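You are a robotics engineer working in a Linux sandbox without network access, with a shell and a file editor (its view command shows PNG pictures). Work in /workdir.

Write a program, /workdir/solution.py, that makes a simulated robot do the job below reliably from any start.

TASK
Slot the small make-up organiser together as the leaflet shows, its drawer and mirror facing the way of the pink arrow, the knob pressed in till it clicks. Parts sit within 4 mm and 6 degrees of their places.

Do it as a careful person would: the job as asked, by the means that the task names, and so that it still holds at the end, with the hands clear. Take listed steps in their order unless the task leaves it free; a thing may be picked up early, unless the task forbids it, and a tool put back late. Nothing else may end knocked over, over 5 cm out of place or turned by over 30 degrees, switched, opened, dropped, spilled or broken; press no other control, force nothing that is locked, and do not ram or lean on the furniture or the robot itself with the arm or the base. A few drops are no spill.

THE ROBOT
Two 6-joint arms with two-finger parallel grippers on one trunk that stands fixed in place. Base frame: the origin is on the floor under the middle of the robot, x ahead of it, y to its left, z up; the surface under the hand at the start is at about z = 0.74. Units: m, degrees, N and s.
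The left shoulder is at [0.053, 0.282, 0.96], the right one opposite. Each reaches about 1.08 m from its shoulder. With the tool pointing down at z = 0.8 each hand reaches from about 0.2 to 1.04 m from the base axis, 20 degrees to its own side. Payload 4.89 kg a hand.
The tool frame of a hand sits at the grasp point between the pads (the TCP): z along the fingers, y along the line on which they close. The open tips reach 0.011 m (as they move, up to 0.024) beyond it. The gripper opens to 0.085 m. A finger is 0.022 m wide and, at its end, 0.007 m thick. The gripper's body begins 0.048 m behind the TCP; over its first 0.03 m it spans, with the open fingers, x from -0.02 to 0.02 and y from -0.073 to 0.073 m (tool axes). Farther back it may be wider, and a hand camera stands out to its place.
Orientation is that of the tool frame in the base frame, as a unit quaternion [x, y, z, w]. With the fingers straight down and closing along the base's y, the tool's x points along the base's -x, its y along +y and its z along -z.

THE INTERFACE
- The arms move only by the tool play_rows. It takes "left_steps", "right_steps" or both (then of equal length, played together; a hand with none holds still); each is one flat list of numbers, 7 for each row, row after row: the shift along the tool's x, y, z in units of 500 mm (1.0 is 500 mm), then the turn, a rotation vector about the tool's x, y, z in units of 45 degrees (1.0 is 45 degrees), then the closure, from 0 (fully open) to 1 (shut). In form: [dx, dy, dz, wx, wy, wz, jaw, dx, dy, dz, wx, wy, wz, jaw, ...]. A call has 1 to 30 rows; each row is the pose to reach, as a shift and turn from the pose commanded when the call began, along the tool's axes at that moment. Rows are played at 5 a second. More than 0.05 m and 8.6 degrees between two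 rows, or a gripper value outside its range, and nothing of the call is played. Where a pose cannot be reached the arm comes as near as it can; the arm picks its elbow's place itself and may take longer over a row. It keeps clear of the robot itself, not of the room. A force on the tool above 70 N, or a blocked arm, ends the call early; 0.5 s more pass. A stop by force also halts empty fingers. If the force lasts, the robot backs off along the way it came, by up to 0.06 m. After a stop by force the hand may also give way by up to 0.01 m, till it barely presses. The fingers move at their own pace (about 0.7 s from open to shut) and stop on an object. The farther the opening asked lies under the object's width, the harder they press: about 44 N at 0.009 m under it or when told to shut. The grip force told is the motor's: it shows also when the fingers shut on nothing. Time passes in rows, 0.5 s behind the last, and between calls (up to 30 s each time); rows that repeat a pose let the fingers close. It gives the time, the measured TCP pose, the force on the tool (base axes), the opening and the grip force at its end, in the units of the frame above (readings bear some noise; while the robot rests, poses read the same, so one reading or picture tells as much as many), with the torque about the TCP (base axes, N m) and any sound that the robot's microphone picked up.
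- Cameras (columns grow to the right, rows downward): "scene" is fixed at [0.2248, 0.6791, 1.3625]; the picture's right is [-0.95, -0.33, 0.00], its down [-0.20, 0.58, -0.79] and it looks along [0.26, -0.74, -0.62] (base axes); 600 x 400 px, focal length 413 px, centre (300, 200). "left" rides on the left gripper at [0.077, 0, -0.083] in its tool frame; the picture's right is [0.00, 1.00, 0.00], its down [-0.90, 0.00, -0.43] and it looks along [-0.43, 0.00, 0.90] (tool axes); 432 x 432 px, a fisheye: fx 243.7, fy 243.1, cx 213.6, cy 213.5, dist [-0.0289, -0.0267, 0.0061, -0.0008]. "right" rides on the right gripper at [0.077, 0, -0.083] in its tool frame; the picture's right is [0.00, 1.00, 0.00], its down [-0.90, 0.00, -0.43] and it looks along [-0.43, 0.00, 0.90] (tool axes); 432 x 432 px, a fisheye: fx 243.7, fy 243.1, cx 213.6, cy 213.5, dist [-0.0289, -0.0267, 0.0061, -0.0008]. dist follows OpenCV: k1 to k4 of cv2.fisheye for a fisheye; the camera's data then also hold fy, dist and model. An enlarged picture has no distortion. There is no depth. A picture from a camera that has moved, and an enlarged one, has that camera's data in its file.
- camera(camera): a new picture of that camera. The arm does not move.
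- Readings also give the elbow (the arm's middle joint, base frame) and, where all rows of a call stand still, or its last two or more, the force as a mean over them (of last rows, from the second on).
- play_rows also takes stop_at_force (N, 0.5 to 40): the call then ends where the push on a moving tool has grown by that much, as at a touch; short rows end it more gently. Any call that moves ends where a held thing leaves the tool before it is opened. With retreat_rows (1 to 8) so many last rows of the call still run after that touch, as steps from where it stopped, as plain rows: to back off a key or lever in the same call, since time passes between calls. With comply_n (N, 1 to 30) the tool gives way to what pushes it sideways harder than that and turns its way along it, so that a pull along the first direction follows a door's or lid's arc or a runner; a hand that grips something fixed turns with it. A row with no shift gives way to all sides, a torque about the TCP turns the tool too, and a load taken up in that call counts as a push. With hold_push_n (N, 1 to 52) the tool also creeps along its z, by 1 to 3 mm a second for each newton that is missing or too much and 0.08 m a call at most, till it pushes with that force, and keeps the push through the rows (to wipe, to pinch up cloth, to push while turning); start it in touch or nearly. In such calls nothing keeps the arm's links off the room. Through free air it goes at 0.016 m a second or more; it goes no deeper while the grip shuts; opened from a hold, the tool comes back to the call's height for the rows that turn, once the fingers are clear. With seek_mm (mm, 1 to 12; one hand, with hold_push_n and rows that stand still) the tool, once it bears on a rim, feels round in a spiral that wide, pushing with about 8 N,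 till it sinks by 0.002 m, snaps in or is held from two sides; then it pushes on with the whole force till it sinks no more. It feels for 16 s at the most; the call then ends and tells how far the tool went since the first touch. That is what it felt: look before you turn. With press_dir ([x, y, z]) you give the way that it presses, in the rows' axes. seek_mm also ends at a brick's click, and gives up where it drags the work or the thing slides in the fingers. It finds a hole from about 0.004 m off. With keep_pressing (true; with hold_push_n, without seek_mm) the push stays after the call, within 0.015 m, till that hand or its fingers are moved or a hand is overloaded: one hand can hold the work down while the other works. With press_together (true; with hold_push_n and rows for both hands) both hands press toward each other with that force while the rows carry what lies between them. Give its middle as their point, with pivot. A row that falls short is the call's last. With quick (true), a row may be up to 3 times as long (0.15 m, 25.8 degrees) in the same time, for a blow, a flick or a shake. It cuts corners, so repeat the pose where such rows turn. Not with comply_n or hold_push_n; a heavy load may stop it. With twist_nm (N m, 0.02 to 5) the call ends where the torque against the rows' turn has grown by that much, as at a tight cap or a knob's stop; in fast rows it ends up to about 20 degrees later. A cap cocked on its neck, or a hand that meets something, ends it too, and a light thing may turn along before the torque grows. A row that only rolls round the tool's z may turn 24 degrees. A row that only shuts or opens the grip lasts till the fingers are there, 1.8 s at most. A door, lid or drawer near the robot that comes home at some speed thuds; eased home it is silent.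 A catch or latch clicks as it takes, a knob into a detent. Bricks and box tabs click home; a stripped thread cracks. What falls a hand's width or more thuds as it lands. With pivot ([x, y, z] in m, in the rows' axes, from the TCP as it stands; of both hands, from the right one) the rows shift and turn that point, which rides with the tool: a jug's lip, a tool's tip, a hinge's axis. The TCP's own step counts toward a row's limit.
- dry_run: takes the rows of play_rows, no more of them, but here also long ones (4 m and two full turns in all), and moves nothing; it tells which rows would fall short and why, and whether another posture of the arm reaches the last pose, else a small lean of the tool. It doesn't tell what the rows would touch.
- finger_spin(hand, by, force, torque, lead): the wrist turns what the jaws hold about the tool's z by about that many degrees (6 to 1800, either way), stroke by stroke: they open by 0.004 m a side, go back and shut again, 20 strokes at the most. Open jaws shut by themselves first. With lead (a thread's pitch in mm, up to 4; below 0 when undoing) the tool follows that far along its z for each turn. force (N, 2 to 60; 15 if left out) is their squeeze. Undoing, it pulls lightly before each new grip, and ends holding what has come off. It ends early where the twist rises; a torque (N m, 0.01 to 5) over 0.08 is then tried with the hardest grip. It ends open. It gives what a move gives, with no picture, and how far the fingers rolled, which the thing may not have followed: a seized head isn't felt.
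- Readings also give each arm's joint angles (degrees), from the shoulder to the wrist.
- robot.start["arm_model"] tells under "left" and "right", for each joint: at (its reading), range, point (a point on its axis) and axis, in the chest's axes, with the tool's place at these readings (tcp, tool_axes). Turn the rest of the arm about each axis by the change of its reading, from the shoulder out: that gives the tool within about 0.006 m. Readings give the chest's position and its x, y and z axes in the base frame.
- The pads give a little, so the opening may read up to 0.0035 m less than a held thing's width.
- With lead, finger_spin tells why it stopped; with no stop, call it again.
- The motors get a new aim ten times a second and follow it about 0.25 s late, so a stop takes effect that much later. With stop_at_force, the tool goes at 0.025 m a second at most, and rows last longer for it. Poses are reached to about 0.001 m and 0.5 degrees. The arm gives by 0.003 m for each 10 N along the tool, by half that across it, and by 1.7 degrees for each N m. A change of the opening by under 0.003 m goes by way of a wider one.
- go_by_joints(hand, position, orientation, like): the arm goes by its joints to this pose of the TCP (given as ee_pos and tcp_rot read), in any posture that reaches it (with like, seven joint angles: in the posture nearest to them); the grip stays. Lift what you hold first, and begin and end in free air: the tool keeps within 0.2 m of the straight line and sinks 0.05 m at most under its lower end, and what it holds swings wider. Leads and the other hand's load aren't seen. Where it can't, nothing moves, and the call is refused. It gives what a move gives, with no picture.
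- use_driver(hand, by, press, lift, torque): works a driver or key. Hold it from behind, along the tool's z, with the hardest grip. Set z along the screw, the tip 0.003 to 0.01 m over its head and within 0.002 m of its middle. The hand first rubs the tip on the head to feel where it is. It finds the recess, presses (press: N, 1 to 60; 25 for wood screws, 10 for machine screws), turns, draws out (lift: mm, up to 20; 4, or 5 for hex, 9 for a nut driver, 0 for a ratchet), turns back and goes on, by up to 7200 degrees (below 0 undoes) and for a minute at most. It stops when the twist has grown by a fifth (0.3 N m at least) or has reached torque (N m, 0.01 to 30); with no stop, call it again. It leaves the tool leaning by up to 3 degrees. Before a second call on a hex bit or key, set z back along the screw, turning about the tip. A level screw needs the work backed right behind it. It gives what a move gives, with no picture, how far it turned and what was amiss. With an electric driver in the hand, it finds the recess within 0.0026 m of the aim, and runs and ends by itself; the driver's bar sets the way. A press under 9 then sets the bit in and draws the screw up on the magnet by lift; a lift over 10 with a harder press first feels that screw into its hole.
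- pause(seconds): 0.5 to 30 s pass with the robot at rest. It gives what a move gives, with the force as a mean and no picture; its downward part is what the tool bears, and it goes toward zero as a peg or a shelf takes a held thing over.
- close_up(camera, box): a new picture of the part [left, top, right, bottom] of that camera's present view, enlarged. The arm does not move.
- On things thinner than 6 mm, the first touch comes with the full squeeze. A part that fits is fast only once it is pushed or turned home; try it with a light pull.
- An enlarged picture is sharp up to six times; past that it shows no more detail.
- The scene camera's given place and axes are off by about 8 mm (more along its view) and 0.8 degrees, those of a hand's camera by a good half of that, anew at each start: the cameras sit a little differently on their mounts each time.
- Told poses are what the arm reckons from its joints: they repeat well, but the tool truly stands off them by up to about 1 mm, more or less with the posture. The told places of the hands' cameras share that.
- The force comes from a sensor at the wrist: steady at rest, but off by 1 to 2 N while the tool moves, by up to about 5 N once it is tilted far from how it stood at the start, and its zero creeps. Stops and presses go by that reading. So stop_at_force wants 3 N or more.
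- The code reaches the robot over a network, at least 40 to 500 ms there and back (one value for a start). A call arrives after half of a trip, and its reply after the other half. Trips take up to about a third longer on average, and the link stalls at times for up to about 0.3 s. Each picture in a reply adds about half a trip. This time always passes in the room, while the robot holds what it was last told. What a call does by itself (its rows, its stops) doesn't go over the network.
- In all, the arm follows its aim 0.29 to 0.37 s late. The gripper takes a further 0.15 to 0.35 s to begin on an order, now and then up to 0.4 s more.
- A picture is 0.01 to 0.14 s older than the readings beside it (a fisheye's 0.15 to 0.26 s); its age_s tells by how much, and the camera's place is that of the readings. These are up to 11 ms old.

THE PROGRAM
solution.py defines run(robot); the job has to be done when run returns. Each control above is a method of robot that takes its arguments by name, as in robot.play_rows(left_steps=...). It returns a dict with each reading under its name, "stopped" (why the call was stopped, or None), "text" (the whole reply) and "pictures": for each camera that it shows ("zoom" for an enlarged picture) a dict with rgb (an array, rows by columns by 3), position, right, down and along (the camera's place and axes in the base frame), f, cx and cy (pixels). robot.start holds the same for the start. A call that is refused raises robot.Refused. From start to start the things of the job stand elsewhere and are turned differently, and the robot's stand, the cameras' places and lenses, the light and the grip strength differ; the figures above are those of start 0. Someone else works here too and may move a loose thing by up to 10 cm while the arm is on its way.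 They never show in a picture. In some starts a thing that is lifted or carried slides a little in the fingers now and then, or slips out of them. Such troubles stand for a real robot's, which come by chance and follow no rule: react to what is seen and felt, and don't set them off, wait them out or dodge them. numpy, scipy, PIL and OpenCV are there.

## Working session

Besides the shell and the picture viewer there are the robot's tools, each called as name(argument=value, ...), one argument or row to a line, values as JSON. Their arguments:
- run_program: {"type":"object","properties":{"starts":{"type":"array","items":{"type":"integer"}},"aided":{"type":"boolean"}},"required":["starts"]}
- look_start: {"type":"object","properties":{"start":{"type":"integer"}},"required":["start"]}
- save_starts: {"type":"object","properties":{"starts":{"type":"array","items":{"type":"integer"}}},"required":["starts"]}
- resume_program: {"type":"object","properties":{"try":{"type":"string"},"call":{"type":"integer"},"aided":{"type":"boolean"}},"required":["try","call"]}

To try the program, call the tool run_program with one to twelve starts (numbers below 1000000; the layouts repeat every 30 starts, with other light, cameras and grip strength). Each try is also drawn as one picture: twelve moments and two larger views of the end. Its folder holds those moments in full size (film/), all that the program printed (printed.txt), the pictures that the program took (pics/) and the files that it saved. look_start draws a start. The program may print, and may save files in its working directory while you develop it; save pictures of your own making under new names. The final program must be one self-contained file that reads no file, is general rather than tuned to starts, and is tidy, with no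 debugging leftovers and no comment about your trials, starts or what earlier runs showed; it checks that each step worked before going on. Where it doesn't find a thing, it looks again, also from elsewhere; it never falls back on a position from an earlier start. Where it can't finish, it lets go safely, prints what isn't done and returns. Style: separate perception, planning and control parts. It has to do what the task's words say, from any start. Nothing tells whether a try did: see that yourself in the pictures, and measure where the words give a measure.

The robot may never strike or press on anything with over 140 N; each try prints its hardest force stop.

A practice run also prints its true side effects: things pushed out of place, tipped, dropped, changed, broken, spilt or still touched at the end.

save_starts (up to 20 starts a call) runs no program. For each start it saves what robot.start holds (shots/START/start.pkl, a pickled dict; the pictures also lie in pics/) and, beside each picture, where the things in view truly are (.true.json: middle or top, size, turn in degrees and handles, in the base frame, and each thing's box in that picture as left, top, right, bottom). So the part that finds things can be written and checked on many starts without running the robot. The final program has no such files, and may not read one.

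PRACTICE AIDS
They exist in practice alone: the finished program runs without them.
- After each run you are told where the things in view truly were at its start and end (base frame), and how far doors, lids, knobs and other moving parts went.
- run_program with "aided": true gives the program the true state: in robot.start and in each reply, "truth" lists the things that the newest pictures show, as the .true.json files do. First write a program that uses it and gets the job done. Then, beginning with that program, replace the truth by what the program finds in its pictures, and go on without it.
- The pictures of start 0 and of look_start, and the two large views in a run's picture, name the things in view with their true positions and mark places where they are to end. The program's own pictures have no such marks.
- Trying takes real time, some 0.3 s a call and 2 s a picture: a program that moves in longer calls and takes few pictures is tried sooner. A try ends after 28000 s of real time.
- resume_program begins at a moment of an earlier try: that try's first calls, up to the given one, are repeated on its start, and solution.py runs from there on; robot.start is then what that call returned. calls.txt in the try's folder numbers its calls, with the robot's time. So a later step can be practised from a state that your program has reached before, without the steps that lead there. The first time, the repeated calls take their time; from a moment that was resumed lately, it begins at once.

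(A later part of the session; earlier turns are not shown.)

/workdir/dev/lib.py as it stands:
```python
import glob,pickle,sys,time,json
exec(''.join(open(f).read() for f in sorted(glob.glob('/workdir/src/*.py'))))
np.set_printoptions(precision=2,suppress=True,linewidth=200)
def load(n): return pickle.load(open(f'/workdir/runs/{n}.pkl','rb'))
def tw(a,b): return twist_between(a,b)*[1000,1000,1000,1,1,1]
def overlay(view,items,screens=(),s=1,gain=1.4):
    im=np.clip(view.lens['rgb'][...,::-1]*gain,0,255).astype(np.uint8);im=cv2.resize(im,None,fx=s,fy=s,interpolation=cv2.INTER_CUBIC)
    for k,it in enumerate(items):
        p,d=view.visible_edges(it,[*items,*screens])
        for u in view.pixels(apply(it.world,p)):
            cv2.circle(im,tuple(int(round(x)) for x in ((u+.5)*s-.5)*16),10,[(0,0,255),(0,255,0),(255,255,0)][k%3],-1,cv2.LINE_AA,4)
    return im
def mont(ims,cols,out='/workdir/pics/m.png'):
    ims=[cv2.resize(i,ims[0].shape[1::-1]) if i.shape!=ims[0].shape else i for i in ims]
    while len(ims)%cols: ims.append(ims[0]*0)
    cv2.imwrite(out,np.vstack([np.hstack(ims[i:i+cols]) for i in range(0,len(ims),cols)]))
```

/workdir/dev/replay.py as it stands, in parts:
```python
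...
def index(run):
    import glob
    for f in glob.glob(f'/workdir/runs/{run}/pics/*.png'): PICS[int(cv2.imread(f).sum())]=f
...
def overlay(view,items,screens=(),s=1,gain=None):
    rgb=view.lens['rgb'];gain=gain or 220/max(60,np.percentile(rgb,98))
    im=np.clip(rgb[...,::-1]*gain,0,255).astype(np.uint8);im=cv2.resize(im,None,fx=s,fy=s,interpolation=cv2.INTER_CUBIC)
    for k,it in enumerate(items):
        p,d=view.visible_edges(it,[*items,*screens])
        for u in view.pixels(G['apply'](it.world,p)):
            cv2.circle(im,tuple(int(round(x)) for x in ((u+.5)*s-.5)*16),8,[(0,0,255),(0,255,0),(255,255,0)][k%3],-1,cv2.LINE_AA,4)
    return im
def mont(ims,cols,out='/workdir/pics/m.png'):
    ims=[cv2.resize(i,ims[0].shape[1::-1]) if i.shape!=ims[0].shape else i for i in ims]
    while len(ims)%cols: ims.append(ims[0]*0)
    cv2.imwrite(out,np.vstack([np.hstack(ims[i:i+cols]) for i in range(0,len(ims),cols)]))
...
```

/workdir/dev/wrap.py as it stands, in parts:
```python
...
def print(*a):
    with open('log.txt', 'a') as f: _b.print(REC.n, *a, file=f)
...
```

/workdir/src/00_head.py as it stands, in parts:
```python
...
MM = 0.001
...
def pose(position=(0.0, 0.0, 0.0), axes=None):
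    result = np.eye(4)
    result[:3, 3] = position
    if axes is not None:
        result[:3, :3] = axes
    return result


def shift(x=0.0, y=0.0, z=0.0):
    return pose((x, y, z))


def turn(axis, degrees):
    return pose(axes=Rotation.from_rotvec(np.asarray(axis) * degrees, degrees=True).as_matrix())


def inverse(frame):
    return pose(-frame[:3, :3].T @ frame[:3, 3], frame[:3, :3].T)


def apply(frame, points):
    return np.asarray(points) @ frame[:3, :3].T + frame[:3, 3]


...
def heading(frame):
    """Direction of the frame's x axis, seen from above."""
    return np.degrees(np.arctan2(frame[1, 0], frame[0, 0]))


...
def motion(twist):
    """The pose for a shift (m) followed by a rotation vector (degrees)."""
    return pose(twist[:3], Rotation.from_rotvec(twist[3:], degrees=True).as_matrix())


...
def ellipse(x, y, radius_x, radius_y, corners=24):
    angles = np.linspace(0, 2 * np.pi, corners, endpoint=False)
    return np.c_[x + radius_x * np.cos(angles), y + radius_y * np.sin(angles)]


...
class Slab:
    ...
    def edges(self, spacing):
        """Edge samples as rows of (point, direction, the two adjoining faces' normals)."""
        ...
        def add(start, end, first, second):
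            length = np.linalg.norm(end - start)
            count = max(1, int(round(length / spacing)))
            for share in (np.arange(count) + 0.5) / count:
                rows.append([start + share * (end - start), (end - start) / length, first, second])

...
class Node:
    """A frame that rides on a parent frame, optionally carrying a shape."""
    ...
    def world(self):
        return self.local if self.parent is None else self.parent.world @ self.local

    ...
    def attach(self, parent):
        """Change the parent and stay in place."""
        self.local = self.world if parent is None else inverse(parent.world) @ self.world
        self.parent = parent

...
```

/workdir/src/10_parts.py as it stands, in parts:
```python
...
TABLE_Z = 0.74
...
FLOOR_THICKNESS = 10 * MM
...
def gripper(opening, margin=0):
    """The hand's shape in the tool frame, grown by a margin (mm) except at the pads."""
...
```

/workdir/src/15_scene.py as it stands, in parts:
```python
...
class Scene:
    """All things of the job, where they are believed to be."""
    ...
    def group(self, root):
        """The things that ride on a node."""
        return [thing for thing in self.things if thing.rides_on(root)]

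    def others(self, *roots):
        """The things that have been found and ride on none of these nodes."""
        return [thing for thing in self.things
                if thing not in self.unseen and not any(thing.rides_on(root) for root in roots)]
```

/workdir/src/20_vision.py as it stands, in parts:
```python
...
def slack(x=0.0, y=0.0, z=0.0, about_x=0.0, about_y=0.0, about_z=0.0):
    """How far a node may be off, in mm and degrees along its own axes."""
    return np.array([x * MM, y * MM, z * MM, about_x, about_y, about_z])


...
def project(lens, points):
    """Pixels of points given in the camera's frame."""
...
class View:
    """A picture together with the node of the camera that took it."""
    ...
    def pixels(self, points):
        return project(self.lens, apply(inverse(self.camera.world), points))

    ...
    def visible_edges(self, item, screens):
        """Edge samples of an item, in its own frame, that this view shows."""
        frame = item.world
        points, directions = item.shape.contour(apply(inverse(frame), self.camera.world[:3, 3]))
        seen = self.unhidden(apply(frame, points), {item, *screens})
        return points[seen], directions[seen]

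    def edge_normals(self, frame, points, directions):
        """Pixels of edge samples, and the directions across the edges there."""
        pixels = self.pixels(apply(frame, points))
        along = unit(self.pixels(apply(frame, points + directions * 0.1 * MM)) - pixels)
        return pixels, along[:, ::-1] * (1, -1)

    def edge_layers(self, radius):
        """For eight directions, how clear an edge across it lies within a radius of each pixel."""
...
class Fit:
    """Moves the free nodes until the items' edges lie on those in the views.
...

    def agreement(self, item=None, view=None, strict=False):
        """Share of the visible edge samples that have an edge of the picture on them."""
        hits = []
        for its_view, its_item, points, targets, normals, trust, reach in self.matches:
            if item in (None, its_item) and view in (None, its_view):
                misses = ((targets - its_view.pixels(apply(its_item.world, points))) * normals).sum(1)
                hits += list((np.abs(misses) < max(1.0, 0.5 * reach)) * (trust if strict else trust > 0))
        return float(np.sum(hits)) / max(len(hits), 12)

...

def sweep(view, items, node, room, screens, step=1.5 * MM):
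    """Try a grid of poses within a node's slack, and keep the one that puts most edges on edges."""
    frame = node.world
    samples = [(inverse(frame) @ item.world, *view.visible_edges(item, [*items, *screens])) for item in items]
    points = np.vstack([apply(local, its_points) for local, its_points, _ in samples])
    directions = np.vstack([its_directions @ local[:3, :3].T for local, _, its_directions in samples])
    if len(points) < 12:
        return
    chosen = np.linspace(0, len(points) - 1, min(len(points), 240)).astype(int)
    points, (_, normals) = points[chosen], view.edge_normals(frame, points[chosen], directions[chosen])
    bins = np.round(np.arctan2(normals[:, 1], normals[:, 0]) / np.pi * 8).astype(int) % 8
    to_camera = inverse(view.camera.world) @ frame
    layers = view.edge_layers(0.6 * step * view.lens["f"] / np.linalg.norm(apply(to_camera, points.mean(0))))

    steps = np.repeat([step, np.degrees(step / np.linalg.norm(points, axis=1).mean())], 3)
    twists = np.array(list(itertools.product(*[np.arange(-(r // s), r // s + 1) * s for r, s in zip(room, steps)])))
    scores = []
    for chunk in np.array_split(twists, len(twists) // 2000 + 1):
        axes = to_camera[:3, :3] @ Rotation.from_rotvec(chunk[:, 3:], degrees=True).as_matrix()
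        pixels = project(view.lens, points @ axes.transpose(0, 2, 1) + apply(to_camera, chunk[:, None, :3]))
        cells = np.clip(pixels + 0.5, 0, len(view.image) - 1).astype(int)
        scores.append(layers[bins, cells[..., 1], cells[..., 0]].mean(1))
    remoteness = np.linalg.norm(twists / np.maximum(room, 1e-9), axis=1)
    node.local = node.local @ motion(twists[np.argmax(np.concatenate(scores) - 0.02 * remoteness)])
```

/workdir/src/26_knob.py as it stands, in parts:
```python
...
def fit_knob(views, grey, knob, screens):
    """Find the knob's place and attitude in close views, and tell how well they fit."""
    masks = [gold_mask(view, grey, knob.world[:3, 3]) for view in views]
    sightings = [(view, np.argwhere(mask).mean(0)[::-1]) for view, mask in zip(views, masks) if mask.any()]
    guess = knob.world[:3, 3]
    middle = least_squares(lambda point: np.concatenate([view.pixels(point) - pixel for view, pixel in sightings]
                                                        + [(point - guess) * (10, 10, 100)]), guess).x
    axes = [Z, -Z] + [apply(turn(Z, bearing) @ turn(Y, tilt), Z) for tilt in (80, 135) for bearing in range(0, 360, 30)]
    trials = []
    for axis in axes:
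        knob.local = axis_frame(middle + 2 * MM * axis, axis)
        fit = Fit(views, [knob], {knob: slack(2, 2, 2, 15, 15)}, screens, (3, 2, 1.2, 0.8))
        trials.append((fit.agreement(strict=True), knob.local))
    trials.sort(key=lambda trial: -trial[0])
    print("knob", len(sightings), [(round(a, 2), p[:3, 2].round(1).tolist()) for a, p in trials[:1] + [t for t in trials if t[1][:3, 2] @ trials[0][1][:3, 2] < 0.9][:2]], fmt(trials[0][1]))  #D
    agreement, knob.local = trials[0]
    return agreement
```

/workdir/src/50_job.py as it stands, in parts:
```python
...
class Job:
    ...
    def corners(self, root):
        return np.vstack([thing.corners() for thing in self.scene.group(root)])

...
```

View /workdir/pics/m.png

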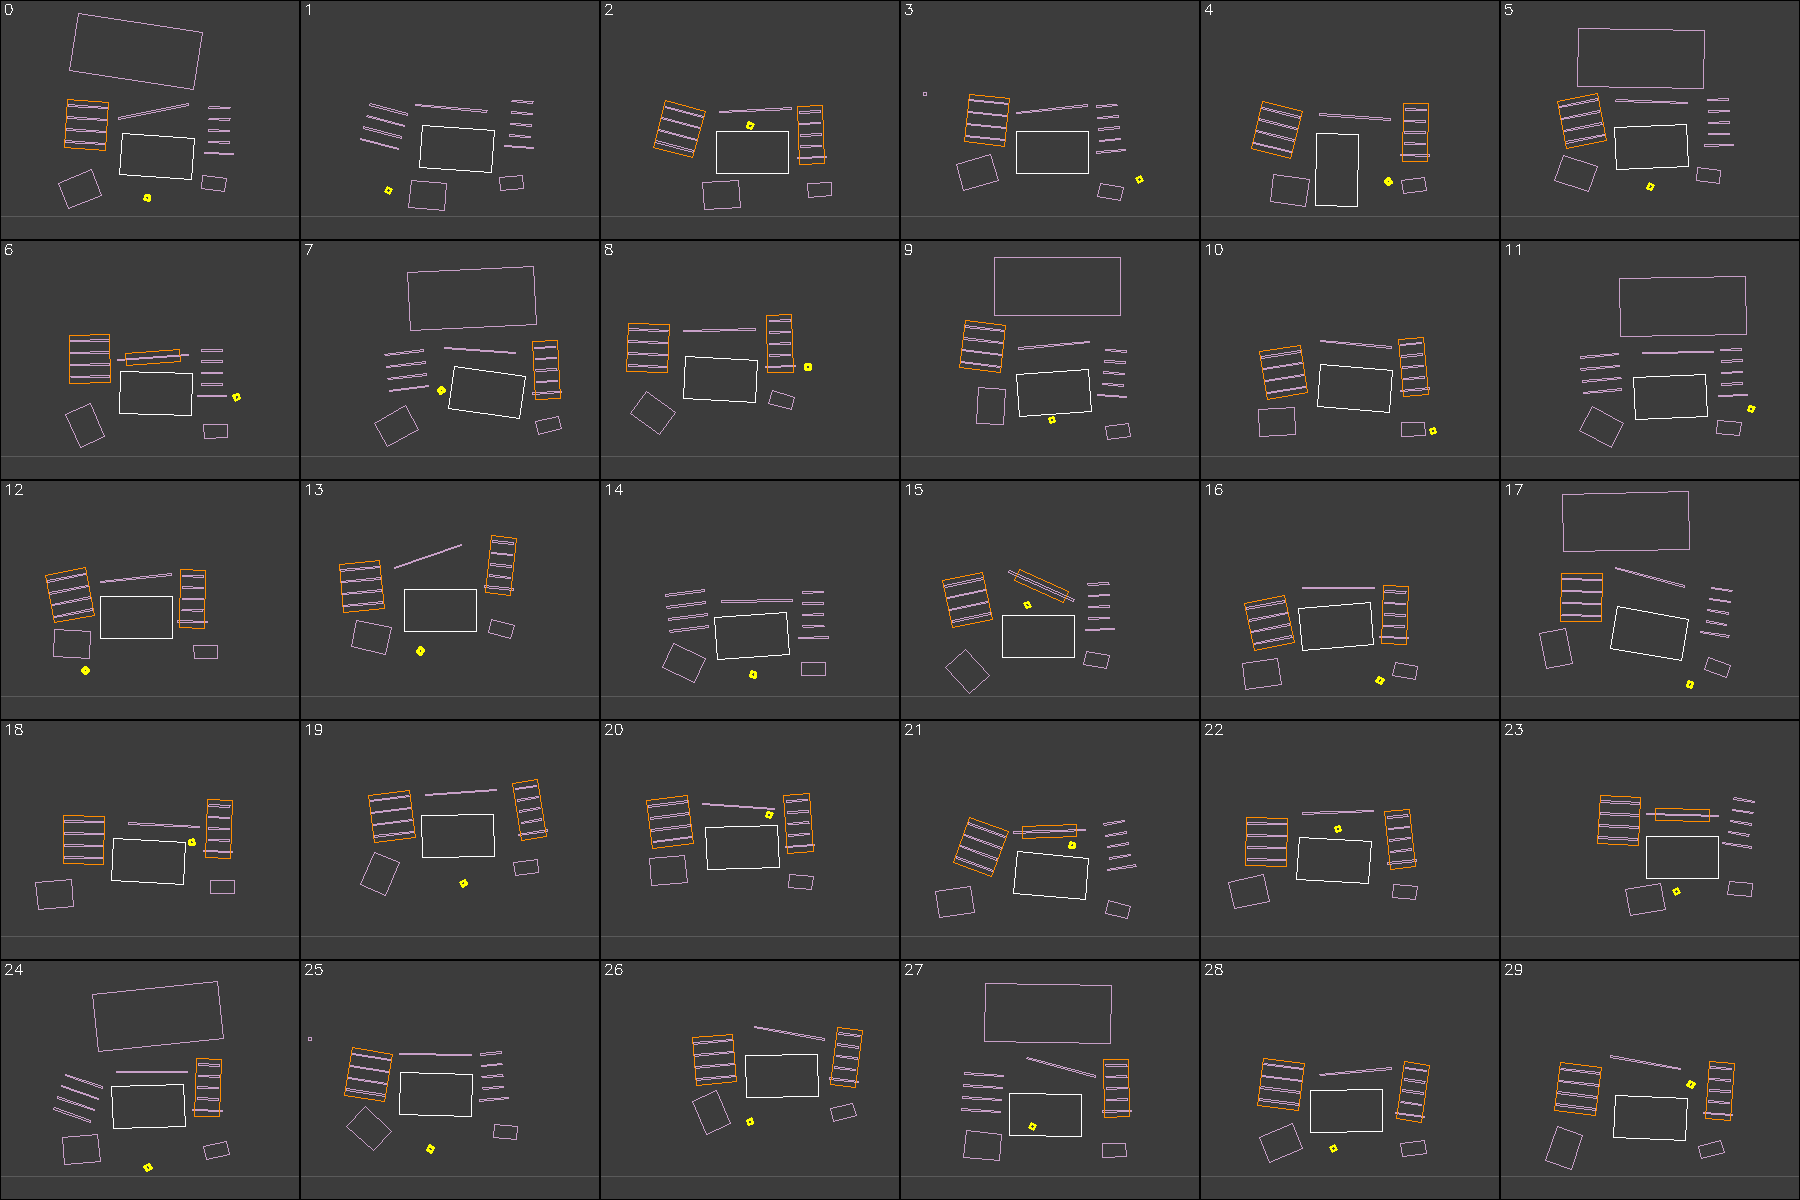

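```bash
cd /workdir && python3 - <<'EOF'
import re
p='src/20_vision.py';s=open(p).read()
a=s.index('    def agreement(');b=s.index('def sweep(')
s=s[:a]+'''    def _hits(self, items, view):
        """For each visible edge sample, the clearness of the picture's edge on it, and its normal."""
        hits = [np.zeros((0, 3))]
        for its_view, item, points, targets, normals, trust, reach in self.matches:
            if item in (items or self.items) and view in (None, its_view):
                misses = ((targets - its_view.pixels(apply(item.world, points))) * normals).sum(1)
                hits.append(np.c_[trust * (np.abs(misses) < max(1.0, 0.5 * reach)), normals])
        return np.vstack(hits)

    def clearness(self):
        hits = self._hits(None, None)
        return float(hits[:, 0].sum() / max(len(hits), 12))

    def agreement(self, items=None, view=None):
        """Share of the edge samples that lie on edges, in the direction in which it is lowest."""
        hits = self._hits(items, view)
        weights = (hits[:, 1:] @ ellipse(0, 0, 1, 1).T) ** 2
        return float(((hits[:, 0] > 0) @ weights / np.maximum(weights.sum(0), 3)).min())


'''+s[b:]
s+='''

def fit_on_table(view, items, root, screens, room, depth_doubt=0):
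    """Slide and turn a group over the table, by up to room (mm), and tell how well it then fits a view."""
    stand, camera = Node(pose(root.world[:3, 3])), view.camera.local
    root.attach(stand)
    free = {stand: slack(room, room, about_z=0.7 * room), view.camera: slack(z=depth_doubt)}
    sweep(view, items, stand, free[stand], screens, room / 4.1 * MM)
    agreement = Fit([view], items, free, screens, (room / 2, room / 3, room / 4, 1.2)).agreement()
    root.attach(None)
    view.camera.local = camera
    return agreement


def fit_over_floor(own, side, scene, hold, screens):
    """Fit the organiser, and the part that rides on a hand's hold, to that hand's view and a side view."""
    floor = scene.floor
    built, held = scene.group(floor), scene.group(hold)
    floor.local = shift(*floor.world[:2, 3], TABLE_Z + FLOOR_THICKNESS) @ turn(Z, heading(floor.world))
    sweep(own, built, floor, slack(6.1, 6.1, about_z=2.5), screens)
    sweep(side, built, side.camera, slack(4.6, 4.6), screens)
    sweep(side, held, hold, slack(17, 0, 17, about_y=15), screens)
    free = {floor: slack(3, 3, 0.5, 0.05, 0.05, 1), hold: slack(3, 0.4, 3, 0.15, 3, 0.15),
            side.camera: slack(1.5, 1.5, 1.5, 0.2, 0.2, 0.2)}
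    return Fit([own, side], built + held, free, screens)
'''
open(p,'w').write(s)
s=open('src/26_knob.py').read().replace('fit.agreement(strict=True)','fit.clearness()');open('src/26_knob.py','w').write(s)
EOF
cat > dev/t1.py <<'EOF'
exec(open('/workdir/dev/lib.py').read())
def setup(d,which):
    sc=Scene();tools={k:Node(v[0],None,gripper(round(min(v[1],.085),3)),name=f'{k} hand') for k,v in d['tools'].items()}
    by={t.name:t for t in sc.things+list(tools.values())};sc.unseen=set()
    for n,(l,p,u) in d[which].items():
        by[n].local,by[n].parent=l,by.get(p)
        if u: sc.unseen.add(by[n])
    return sc,by,tools,[View(l,Node(c)) for l,c,_ in d['views']]
rng=np.random.default_rng(0)
if __name__=='__main__':
  for run in sys.argv[1:]:
    for d in load(run+'/dump'):
        if d['kind']!='measure' or 'hand' not in str(d['after'][d['name']][1]): continue
        line=f"{run[4:]} {d['call']} {d['name'][:14]:14}"
        for mode in (0,1,2):
            sc,by,tools,(own,side)=setup(d,'after');part=by[d['name']];T=part.world;F=sc.floor.world
            hold=Node(shift(z=.012),tools[d['hand']]);part.attach(hold)
            if mode==1:
                hold.local=hold.local@motion(slack(12,0,12,0,10,0)*rng.uniform(-1,1,6));sc.floor.local=F@motion(slack(5,5,0,0,0,2)*rng.uniform(-1,1,6))
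            if mode==2: sc.floor.local=F@motion(slack(*[(20,0),(0,20),(12,0),(65,0)][rng.integers(4)]))
            t=time.time();fit=fit_over_floor(own,side,sc,hold,sc.others()+list(tools.values()))
            A=[fit.agreement(g,v) for g in (sc.group(sc.floor),sc.group(hold)) for v in (own,side)]
            e=tw(inverse(F)@T,inverse(sc.floor.world)@part.world)
            line+=f" | {np.array(A if mode<2 else A[:2])}"+(f" {np.abs(e[:3]).max():.1f} {np.abs(e[3:]).max():.1f}" if mode<2 else f' {time.time()-t:.1f}s')
        print(line)
EOF
python3 dev/t1.py 011_start9 011_start13 011_start15 011_start22
```

```text
start9 52 first tall wal | [0.73 0.79 0.75 0.85] 0.1 0.0 | [0.74 0.79 0.75 0.85] 0.0 0.0 | [0.1  0.42] 0.6s
start9 67 second tall wa | [0.76 0.79 0.75 0.83] 0.0 0.0 | [0.72 0.34 0.72 0.71] 1.2 0.8 | [0.21 0.36] 0.6s
start9 82 first low side | [0.85 0.82 0.46 0.87] 0.2 0.0 | [0.81 0.82 0.73 0.88] 0.1 0.1 | [0.33 0.49] 0.7s
start9 97 second low sid | [0.78 0.4  0.73 0.86] 0.7 0.2 | [0.78 0.81 0.73 0.88] 0.1 0.1 | [0.19 0.46] 0.7s
start9 113 first divider  | [0.82 0.36 0.83 0.6 ] 6.7 1.2 | [0.82 0.37 0.82 0.65] 6.2 1.2 | [0.7  0.29] 0.7s
start9 128 second divider | [0.83 0.54 0.67 0.63] 5.2 0.5 | [0.83 0.55 0.5  0.63] 5.1 0.6 | [0.46 0.28] 0.8s
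start9 143 first pocket f | [0.85 0.38 0.79 0.62] 6.4 1.3 | [0.85 0.39 0.67 0.65] 7.1 0.2 | [0.69 0.29] 0.8s
start9 158 second pocket  | [0.76 0.51 0.01 0.86] 5.4 0.7 | [0.78 0.53 0.   0.89] 5.7 0.3 | [0.62 0.35] 0.9s
start9 176 back           | [0.84 0.78 0.01 0.93] 0.2 0.0 | [0.84 0.78 0.01 0.93] 0.2 0.0 | [0.4  0.46] 1.1s
start13 54 first tall wal | [0.71 0.77 0.65 0.86] 0.0 0.0 | [0.71 0.77 0.62 0.85] 0.0 0.0 | [0.38 0.29] 0.6s
start13 69 second tall wa | [0.76 0.77 0.73 0.9 ] 8.8 2.5 | [0.76 0.76 0.73 0.9 ] 8.8 2.5 | [0.28 0.31] 0.7s
start13 74 second tall wa | [0.75 0.76 0.72 0.88] 3.6 0.2 | [0.74 0.76 0.72 0.88] 3.5 0.2 | [0.23 0.3 ] 0.7s
start13 79 second tall wa | [0.66 0.75 0.79 0.9 ] 0.1 0.1 | [0.71 0.42 0.86 0.88] 0.7 0.3 | [0.24 0.22] 0.8s
start13 94 first low side | [0.32 0.25 0.55 0.76] 14.9 1.1 | [0.43 0.22 0.41 0.78] 14.8 2.2 | [0.41 0.18] 0.7s
start13 99 first low side | [0.28 0.22 0.62 0.82] 17.8 2.3 | [0.33 0.17 0.61 0.81] 12.6 0.8 | [0.32 0.25] 0.7s
start13 104 first low side | [0.3  0.19 0.7  0.82] 14.8 0.4 | [0.34 0.17 0.59 0.56] 8.8 0.7 | [0.34 0.23] 0.7s
start13 109 first low side | [0.34 0.21 0.68 0.82] 14.0 0.3 | [0.34 0.2  0.56 0.77] 13.8 0.8 | [0.41 0.28] 0.7s
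start15 57 first tall wal | [0.6  0.84 0.59 0.85] 0.0 0.0 | [0.63 0.45 0.26 0.78] 4.8 0.4 | [0.14 0.34] 0.6s
start15 72 second tall wa | [0.73 0.42 0.2  0.88] 2.8 0.1 | [0.67 0.51 0.39 0.88] 4.1 0.2 | [0.19 0.4 ] 0.7s
start15 87 first low side | [0.72 0.58 0.02 0.89] 2.1 0.4 | [0.74 0.83 0.56 0.95] 0.1 0.1 | [0.42 0.41] 0.7s
start15 102 second low sid | [0.7  0.41 0.24 0.9 ] 0.8 0.4 | [0.7  0.36 0.13 0.86] 4.6 0.3 | [0.26 0.38] 0.7s
start15 118 first divider  | [0.84 0.8  0.98 0.81] 0.1 0.1 | [0.84 0.41 0.49 0.73] 4.0 0.2 | [0.72 0.18] 0.7s
start15 133 second divider | [0.84 0.82 0.85 0.64] 0.1 0.1 | [0.83 0.42 0.52 0.5 ] 5.7 2.9 | [0.28 0.24] 0.8s
start15 148 first pocket f | [0.84 0.84 0.47 0.73] 0.9 1.3 | [0.85 0.33 0.68 0.76] 2.9 0.4 | [0.71 0.25] 0.7s
start15 163 second pocket  | [0.73 0.85 0.95 0.89] 0.0 0.1 | [0.73 0.84 0.95 0.89] 0.0 0.1 | [0.6  0.25] 0.8s
start15 168 second pocket  | [0.81 0.84 0.95 0.71] 0.0 0.1 | [0.81 0.84 0.95 0.71] 0.0 0.1 | [0.61 0.28] 0.9s
start15 183 back           | [0.83 0.77 0.16 0.86] 0.0 0.0 | [0.83 0.77 0.16 0.86] 0.0 0.0 | [0.47 0.21] 1.2s
start15 198 drawer         | [0.8  0.83 0.78 0.78] 0.0 0.0 | [0.78 0.39 0.78 0.58] 1.8 0.4 | [0.49 0.32] 1.2s
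start22 53 first tall wal | [0.67 0.59 0.14 0.8 ] 0.7 0.1 | [0.68 0.39 0.22 0.81] 3.0 0.3 | [0.24 0.44] 0.6s
start22 68 second tall wa | [0.77 0.73 0.18 0.82] 1.0 0.2 | [0.72 0.38 0.37 0.86] 3.1 0.1 | [0.03 0.32] 0.7s
start22 83 first low side | [0.79 0.43 0.25 0.85] 1.8 0.3 | [0.7  0.48 0.18 0.79] 1.1 0.7 | [0.24 0.37] 0.8s
start22 98 second low sid | [0.75 0.64 0.05 0.78] 1.2 0.2 | [0.73 0.78 0.21 0.79] 0.3 0.1 | [0.14 0.33] 0.8s
start22 114 first divider  | [0.82 0.33 0.17 0.55] 7.4 0.2 | [0.82 0.34 0.17 0.6 ] 7.3 0.3 | [0.7  0.31] 0.7s
start22 129 second divider | [0.81 0.45 0.34 0.59] 8.2 1.7 | [0.79 0.46 0.49 0.75] 9.7 0.5 | [0.41 0.36] 0.8s
start22 134 second divider | [0.67 0.45 0.47 0.36] 5.5 2.8 | [0.68 0.47 0.34 0.64] 9.4 0.5 | [0.35 0.27] 0.8s
start22 149 first pocket f | [0.69 0.39 0.2  0.75] 7.2 0.5 | [0.7  0.35 0.36 0.72] 7.5 0.5 | [0.33 0.27] 0.8s
start22 164 second pocket  | [0.75 0.45 0.47 0.66] 11.6 1.3 | [0.74 0.48 0.3  0.76] 7.8 0.5 | [0.6 0.3] 0.8s
start22 169 second pocket  | [0.76 0.4  0.3  0.6 ] 12.2 1.4 | [0.75 0.37 0.23 0.74] 8.5 1.2 | [0.42 0.26] 0.9s
start22 185 back           | [0.79 0.4  0.07 0.63] 5.3 1.0 | [0.78 0.43 0.08 0.62] 7.4 0.9 | [0.39 0.33] 1.3s
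```

```bash
cd /workdir && python3 - <<'EOF'
p='src/20_vision.py';s=open(p).read()
s=s.replace("""    node.local = node.local @ motion(twists[np.argmax(np.concatenate(scores) - 0.02 * remoteness)])
""","""    best = motion(twists[np.argmax(np.concatenate(scores) - 0.02 * remoteness)])
    node.local = node.local @ (inverse(best) if node is view.camera else best)
""")
open(p,'w').write(s)
EOF
python3 dev/t1.py 011_start9 011_start13 011_start15 011_start22
```

```text
start9 52 first tall wal | [0.75 0.79 0.75 0.86] 0.1 0.0 | [0.74 0.79 0.75 0.85] 0.0 0.0 | [0.16 0.49] 0.6s
start9 67 second tall wa | [0.76 0.78 0.75 0.83] 0.0 0.0 | [0.75 0.78 0.73 0.82] 0.0 0.0 | [0.15 0.44] 0.6s
start9 82 first low side | [0.86 0.82 0.73 0.89] 0.1 0.1 | [0.81 0.82 0.73 0.88] 0.1 0.1 | [0.32 0.84] 0.6s
start9 97 second low sid | [0.78 0.81 0.73 0.88] 0.1 0.1 | [0.78 0.81 0.73 0.88] 0.1 0.1 | [0.34 0.5 ] 0.6s
start9 113 first divider  | [0.83 0.87 0.67 0.87] 0.0 0.0 | [0.83 0.87 0.67 0.86] 0.1 0.2 | [0.71 0.35] 0.7s
start9 128 second divider | [0.84 0.86 0.84 0.81] 0.0 0.0 | [0.84 0.86 0.34 0.67] 0.7 1.5 | [0.46 0.28] 0.8s
start9 143 first pocket f | [0.75 0.87 0.75 0.9 ] 0.0 0.1 | [0.75 0.88 0.75 0.9 ] 0.0 0.1 | [0.69 0.44] 0.8s
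start9 158 second pocket  | [0.74 0.87 0.75 0.9 ] 0.1 0.1 | [0.72 0.87 0.64 0.87] 0.7 0.9 | [0.62 0.36] 0.9s
start9 176 back           | [0.84 0.78 0.01 0.93] 0.2 0.0 | [0.84 0.78 0.01 0.93] 0.2 0.0 | [0.41 0.53] 1.1s
start13 54 first tall wal | [0.71 0.77 0.65 0.86] 0.0 0.0 | [0.71 0.77 0.62 0.85] 0.0 0.0 | [0.36 0.84] 0.6s
start13 69 second tall wa | [0.76 0.77 0.73 0.9 ] 8.8 2.5 | [0.77 0.78 0.75 0.9 ] 8.9 2.5 | [0.21 0.3 ] 0.7s
start13 74 second tall wa | [0.73 0.76 0.72 0.88] 3.6 0.3 | [0.75 0.76 0.74 0.88] 3.6 0.3 | [0.25 0.75] 0.7s
start13 79 second tall wa | [0.66 0.75 0.79 0.9 ] 0.1 0.1 | [0.66 0.75 0.74 0.9 ] 0.1 0.1 | [0.22 0.32] 0.7s
start13 94 first low side | [0.43 0.27 0.58 0.42] 18.3 1.3 | [0.37 0.22 0.6  0.45] 14.5 1.8 | [0.35 0.2 ] 0.8s
start13 99 first low side | [0.21 0.24 0.73 0.48] 18.0 1.8 | [0.23 0.23 0.52 0.89] 28.6 1.2 | [0.26 0.34] 0.7s
start13 104 first low side | [0.36 0.22 0.46 0.57] 15.8 0.4 | [0.36 0.23 0.55 0.45] 10.7 0.2 | [0.41 0.31] 0.7s
start13 109 first low side | [0.33 0.21 0.26 0.5 ] 18.8 1.2 | [0.33 0.21 0.43 0.85] 20.2 1.4 | [0.47 0.34] 0.7s
start15 57 first tall wal | [0.6  0.84 0.59 0.85] 0.0 0.0 | [0.6  0.83 0.59 0.85] 0.1 0.0 | [0.08 0.39] 0.7s
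start15 72 second tall wa | [0.7  0.77 0.6  0.9 ] 0.0 0.1 | [0.71 0.77 0.59 0.9 ] 0.0 0.1 | [0.2  0.81] 0.7s
start15 87 first low side | [0.74 0.83 0.56 0.95] 0.1 0.0 | [0.74 0.83 0.56 0.95] 0.1 0.1 | [0.46 0.43] 0.7s
start15 102 second low sid | [0.81 0.79 0.73 0.9 ] 0.1 0.1 | [0.84 0.8  0.78 0.91] 0.0 0.1 | [0.22 0.81] 0.8s
start15 118 first divider  | [0.84 0.81 0.98 0.82] 0.1 0.1 | [0.84 0.81 0.98 0.82] 0.1 0.1 | [0.72 0.38] 0.8s
start15 133 second divider | [0.84 0.82 0.85 0.64] 0.0 0.1 | [0.84 0.82 0.53 0.46] 4.9 5.4 | [0.3 0.3] 0.8s
start15 148 first pocket f | [0.87 0.84 0.65 0.77] 0.0 0.1 | [0.87 0.84 0.65 0.77] 0.0 0.1 | [0.69 0.42] 0.8s
start15 163 second pocket  | [0.73 0.85 0.95 0.89] 0.0 0.1 | [0.73 0.84 0.95 0.89] 0.0 0.1 | [0.62 0.46] 0.8s
start15 168 second pocket  | [0.81 0.84 0.95 0.71] 0.0 0.1 | [0.81 0.84 0.95 0.71] 0.0 0.1 | [0.65 0.42] 0.9s
start15 183 back           | [0.83 0.77 0.16 0.86] 0.0 0.0 | [0.83 0.77 0.16 0.86] 0.0 0.0 | [0.47 0.36] 1.2s
start15 198 drawer         | [0.8  0.83 0.78 0.78] 0.0 0.0 | [0.79 0.83 0.52 0.68] 2.0 0.2 | [0.52 0.84] 1.3s
start22 53 first tall wal | [0.67 0.78 0.64 0.79] 0.0 0.0 | [0.68 0.78 0.66 0.79] 0.0 0.0 | [0.26 0.55] 0.6s
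start22 68 second tall wa | [0.76 0.78 0.57 0.83] 0.0 0.0 | [0.77 0.77 0.57 0.83] 0.0 0.0 | [0.16 0.33] 0.7s
start22 83 first low side | [0.75 0.82 0.25 0.88] 0.2 0.0 | [0.74 0.81 0.77 0.86] 0.1 0.0 | [0.22 0.46] 0.7s
start22 98 second low sid | [0.76 0.78 0.82 0.8 ] 0.0 0.0 | [0.77 0.79 0.82 0.8 ] 0.0 0.0 | [0.16 0.35] 0.8s
start22 114 first divider  | [0.82 0.8  0.98 0.83] 0.1 0.1 | [0.81 0.79 0.98 0.84] 0.0 0.1 | [0.69 0.32] 0.7s
start22 129 second divider | [0.77 0.81 0.98 0.89] 0.8 0.2 | [0.78 0.78 0.05 0.85] 0.7 0.2 | [0.44 0.31] 0.8s
start22 134 second divider | [0.65 0.8  0.21 0.78] 0.3 0.1 | [0.66 0.79 0.04 0.39] 3.2 0.2 | [0.31 0.8 ] 0.8s
start22 149 first pocket f | [0.57 0.82 0.67 0.86] 0.0 0.1 | [0.57 0.79 0.67 0.86] 0.0 0.1 | [0.34 0.3 ] 0.8s
start22 164 second pocket  | [0.67 0.82 0.83 0.91] 0.2 0.2 | [0.71 0.81 0.25 0.8 ] 0.8 0.9 | [0.56 0.82] 0.8s
start22 169 second pocket  | [0.67 0.83 0.68 0.91] 0.1 0.1 | [0.69 0.83 0.13 0.85] 0.5 0.3 | [0.39 0.33] 0.8s
start22 185 back           | [0.78 0.83 0.07 0.89] 0.3 0.0 | [0.78 0.84 0.07 0.88] 0.4 0.0 | [0.39 0.38] 1.2s
```

```bash
cd /workdir && python3 - <<'EOF'
p='src/20_vision.py';s=open(p).read()
a=s.index('def sweep(')
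s=s[:a]+'''def edge_scores(view, items, frame, twists, screens, step):
    """How well the items' edges would lie on a view's edges after each of many motions of a frame."""
    samples = [(inverse(frame) @ item.world, *view.visible_edges(item, [*items, *screens])) for item in items]
    points = np.vstack([apply(local, its_points) for local, its_points, _ in samples])
    directions = np.vstack([its_directions @ local[:3, :3].T for local, _, its_directions in samples])
    if len(points) < 12:
        return np.zeros(len(twists))
    chosen = np.linspace(0, len(points) - 1, min(len(points), 240)).astype(int)
    points, (_, normals) = points[chosen], view.edge_normals(frame, points[chosen], directions[chosen])
    bins = np.round(np.arctan2(normals[:, 1], normals[:, 0]) / np.pi * 8).astype(int) % 8
    to_camera = inverse(view.camera.world) @ frame
    layers = view.edge_layers(0.6 * step * view.lens["f"] / np.linalg.norm(apply(to_camera, points.mean(0))))
    scores = []
    for chunk in np.array_split(twists, len(twists) // 2000 + 1):
        axes = to_camera[:3, :3] @ Rotation.from_rotvec(chunk[:, 3:], degrees=True).as_matrix()
        pixels = project(view.lens, points @ axes.transpose(0, 2, 1) + apply(to_camera, chunk[:, None, :3]))
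        cells = np.clip(pixels + 0.5, 0, len(view.image) - 1).astype(int)
        scores.append(layers[bins, cells[..., 1], cells[..., 0]].mean(1))
    return np.concatenate(scores)


def sweep(views, items, node, room, screens, step=1.5 * MM):
    """Try a grid of poses within a node's slack, and keep the one that puts most edges on edges."""
    radius = np.mean([np.linalg.norm(item.corners() - node.world[:3, 3], axis=1) for item in items])
    steps = np.repeat([step, np.degrees(step / radius)], 3)
    twists = np.array(list(itertools.product(*[np.arange(-(r // s), r // s + 1) * s for r, s in zip(room, steps)])))
    scores = np.mean([edge_scores(view, items, node.world, twists, screens, step) for view in views], axis=0)
    remoteness = np.linalg.norm(twists / np.maximum(room, 1e-9), axis=1)
    best = motion(twists[np.argmax(scores - 0.02 * remoteness)])
    node.local = node.local @ (inverse(best) if node is views[0].camera else best)


def fit_on_table(view, items, root, screens, room, depth_doubt=0):
    """Slide and turn a group over the table, by up to room (mm), and tell how well it then fits a view."""
    stand, camera = Node(pose(root.world[:3, 3])), view.camera.local
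    root.attach(stand)
    sweep([view], items, stand, slack(room, room, about_z=0.6 * room), screens, (2 + depth_doubt / 3) * MM)
    free = {stand: slack(4, 4, about_z=2), view.camera: slack(z=depth_doubt)}
    agreement = Fit([view], items, free, screens, (3 + depth_doubt, 3, 2, 1.2)).agreement()
    root.attach(None)
    view.camera.local = camera
    return agreement


def fit_over_floor(own, side, scene, hold, screens):
    """Fit the organiser, and the part that rides on a hand's hold, to that hand's view and a side view."""
    floor = scene.floor
    built, held = scene.group(floor), scene.group(hold)
    floor.local = shift(*floor.world[:2, 3], TABLE_Z + FLOOR_THICKNESS) @ turn(Z, heading(floor.world))
    sweep([side], built, floor, slack(21, 21, about_z=8), screens, 2 * MM)
    sweep([own], built, floor, slack(5, 5, about_z=2.5), screens)
    sweep([side], built, side.camera, slack(5, 5), screens)
    sweep([side, own], held, hold, slack(17, 0, 17, about_y=15), screens)
    free = {floor: slack(3, 3, 0.5, 0.05, 0.05, 1), hold: slack(3, 0.4, 3, 0.15, 3, 0.15),
            side.camera: slack(1.5, 1.5, 1.5, 0.2, 0.2, 0.2)}
    return Fit([own, side], built + held, free, screens)
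'''
open(p,'w').write(s)
s=open('dev/t1.py').read()
s=s.replace("[(20,0),(0,20),(12,0),(65,0)]","[(30,0),(0,30),(0,57),(65,0)]").replace("slack(5,5,0,0,0,2)","slack(18,18,0,0,0,6)")
open('dev/t1.py','w').write(s)
EOF
python3 dev/t1.py 011_start9 011_start15 011_start22
```

```text
start9 52 first tall wal | [0.75 0.79 0.75 0.86] 0.0 0.0 | [0.74 0.78 0.75 0.85] 0.0 0.1 | [0.3  0.47] 1.2s
start9 67 second tall wa | [0.76 0.78 0.75 0.82] 0.0 0.0 | [0.75 0.78 0.75 0.82] 0.0 0.0 | [0.2  0.37] 1.2s
start9 82 first low side | [0.8  0.83 0.73 0.89] 0.1 0.1 | [0.8  0.82 0.73 0.87] 0.1 0.1 | [0.29 0.48] 1.1s
start9 97 second low sid | [0.78 0.81 0.73 0.88] 0.0 0.1 | [0.78 0.81 0.73 0.88] 0.0 0.1 | [0.36 0.49] 1.1s
start9 113 first divider  | [0.83 0.87 0.67 0.85] 0.0 0.0 | [0.83 0.87 0.67 0.86] 0.1 0.3 | [0.45 0.36] 1.1s
start9 128 second divider | [0.83 0.86 0.34 0.7 ] 0.6 1.3 | [0.83 0.86 0.34 0.77] 0.6 1.4 | [0.45 0.53] 1.2s
start9 143 first pocket f | [0.77 0.87 0.75 0.9 ] 0.0 0.1 | [0.76 0.87 0.75 0.9 ] 0.0 0.1 | [0.67 0.38] 1.1s
start9 158 second pocket  | [0.75 0.88 0.75 0.9 ] 0.1 0.1 | [0.73 0.88 0.34 0.73] 1.0 1.2 | [0.58 0.46] 1.4s
start9 176 back           | [0.84 0.79 0.01 0.93] 0.2 0.0 | [0.84 0.78 0.01 0.92] 0.5 0.0 | [0.4  0.54] 1.8s
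start15 57 first tall wal | [0.6  0.82 0.59 0.84] 0.0 0.0 | [0.6  0.83 0.59 0.84] 0.0 0.0 | [0.08 0.36] 1.2s
start15 72 second tall wa | [0.71 0.77 0.6  0.9 ] 0.0 0.1 | [0.69 0.77 0.6  0.9 ] 0.0 0.1 | [0.27 0.41] 1.4s
start15 87 first low side | [0.74 0.83 0.56 0.95] 0.1 0.0 | [0.74 0.83 0.56 0.93] 0.1 0.0 | [0.28 0.46] 1.3s
start15 102 second low sid | [0.81 0.8  0.73 0.91] 0.1 0.1 | [0.78 0.8  0.73 0.9 ] 0.1 0.1 | [0.25 0.43] 1.3s
start15 118 first divider  | [0.85 0.81 0.98 0.81] 0.1 0.1 | [0.84 0.81 0.98 0.84] 0.1 0.1 | [0.46 0.48] 1.4s
start15 133 second divider | [0.83 0.83 0.85 0.64] 0.1 0.1 | [0.84 0.83 0.85 0.64] 0.0 0.1 | [0.52 0.42] 1.3s
start15 148 first pocket f | [0.87 0.83 0.76 0.77] 0.0 0.0 | [0.87 0.84 0.65 0.77] 0.0 0.1 | [0.69 0.41] 1.2s
start15 163 second pocket  | [0.73 0.84 0.95 0.92] 0.0 0.1 | [0.74 0.84 0.95 0.92] 0.1 0.1 | [0.5  0.32] 1.3s
start15 168 second pocket  | [0.81 0.84 0.95 0.71] 0.0 0.1 | [0.81 0.84 0.95 0.71] 0.0 0.1 | [0.56 0.84] 1.4s
start15 183 back           | [0.83 0.76 0.16 0.86] 0.0 0.0 | [0.83 0.77 0.16 0.86] 0.0 0.0 | [0.4  0.26] 1.9s
start15 198 drawer         | [0.79 0.84 0.78 0.77] 0.0 0.0 | [0.81 0.83 0.78 0.76] 0.0 0.0 | [0.46 0.39] 2.0s
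start22 53 first tall wal | [0.7  0.78 0.64 0.79] 0.0 0.0 | [0.7  0.77 0.61 0.79] 0.0 0.0 | [0.11 0.28] 1.3s
start22 68 second tall wa | [0.76 0.77 0.57 0.82] 0.0 0.0 | [0.76 0.78 0.57 0.81] 0.0 0.0 | [0.19 0.34] 1.3s
start22 83 first low side | [0.76 0.81 0.77 0.86] 0.1 0.0 | [0.73 0.81 0.77 0.85] 0.1 0.0 | [0.61 0.54] 1.2s
start22 98 second low sid | [0.78 0.78 0.82 0.79] 0.0 0.0 | [0.79 0.78 0.82 0.8 ] 0.0 0.0 | [0.06 0.54] 1.3s
start22 114 first divider  | [0.82 0.8  0.98 0.84] 0.0 0.1 | [0.82 0.79 0.98 0.84] 0.1 0.0 | [0.33 0.21] 1.2s
start22 129 second divider | [0.77 0.81 0.98 0.86] 0.8 0.2 | [0.76 0.81 0.98 0.86] 0.8 0.2 | [0.53 0.39] 1.3s
start22 134 second divider | [0.65 0.78 0.98 0.78] 0.0 0.1 | [0.65 0.78 0.96 0.78] 0.1 0.1 | [0.35 0.64] 1.2s
start22 149 first pocket f | [0.68 0.66 0.78 0.92] 0.2 0.1 | [0.67 0.68 0.78 0.93] 0.2 0.1 | [0.32 0.24] 1.2s
start22 164 second pocket  | [0.71 0.82 0.35 0.81] 0.7 0.9 | [0.72 0.68 0.1  0.77] 2.4 0.7 | [0.53 0.37] 1.3s
start22 169 second pocket  | [0.7  0.82 1.   0.92] 0.1 0.1 | [0.67 0.83 0.68 0.91] 0.0 0.1 | [0.26 0.4 ] 1.4s
start22 185 back           | [0.77 0.83 0.07 0.89] 0.5 0.0 | [0.78 0.84 0.07 0.9 ] 0.1 0.0 | [0.42 0.44] 2.0s
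```

```bash
cd /workdir && cat > dev/t2.py <<'EOF'
exec(open('/workdir/dev/t1.py').read().split("if __name__")[0])
ims=[]
for a in sys.argv[1:]:
    run,c=a.split(':')
    d=[d for d in load(run+'/dump') if d['call']==int(c)][0]
    sc,by,tools,(own,side)=setup(d,'after');part=by[d['name']];T=part.world;F=sc.floor.world
    hold=Node(shift(z=.012),tools[d['hand']]);part.attach(hold)
    S=sc.others()+list(tools.values());fit=fit_over_floor(own,side,sc,hold,S)
    print(tw(inverse(F)@T,inverse(sc.floor.world)@part.world))
    ims+=[overlay(v,sc.group(hold),S,1.5) for v in (own,side)]
mont(ims,2)
EOF
python3 dev/t2.py 011_start9:128 011_start22:164
```

```text
[ 0.59  0.08  0.56  0.03 -1.3   0.02]
[-0.08  0.22  0.74  0.01 -0.92  0.03]
```

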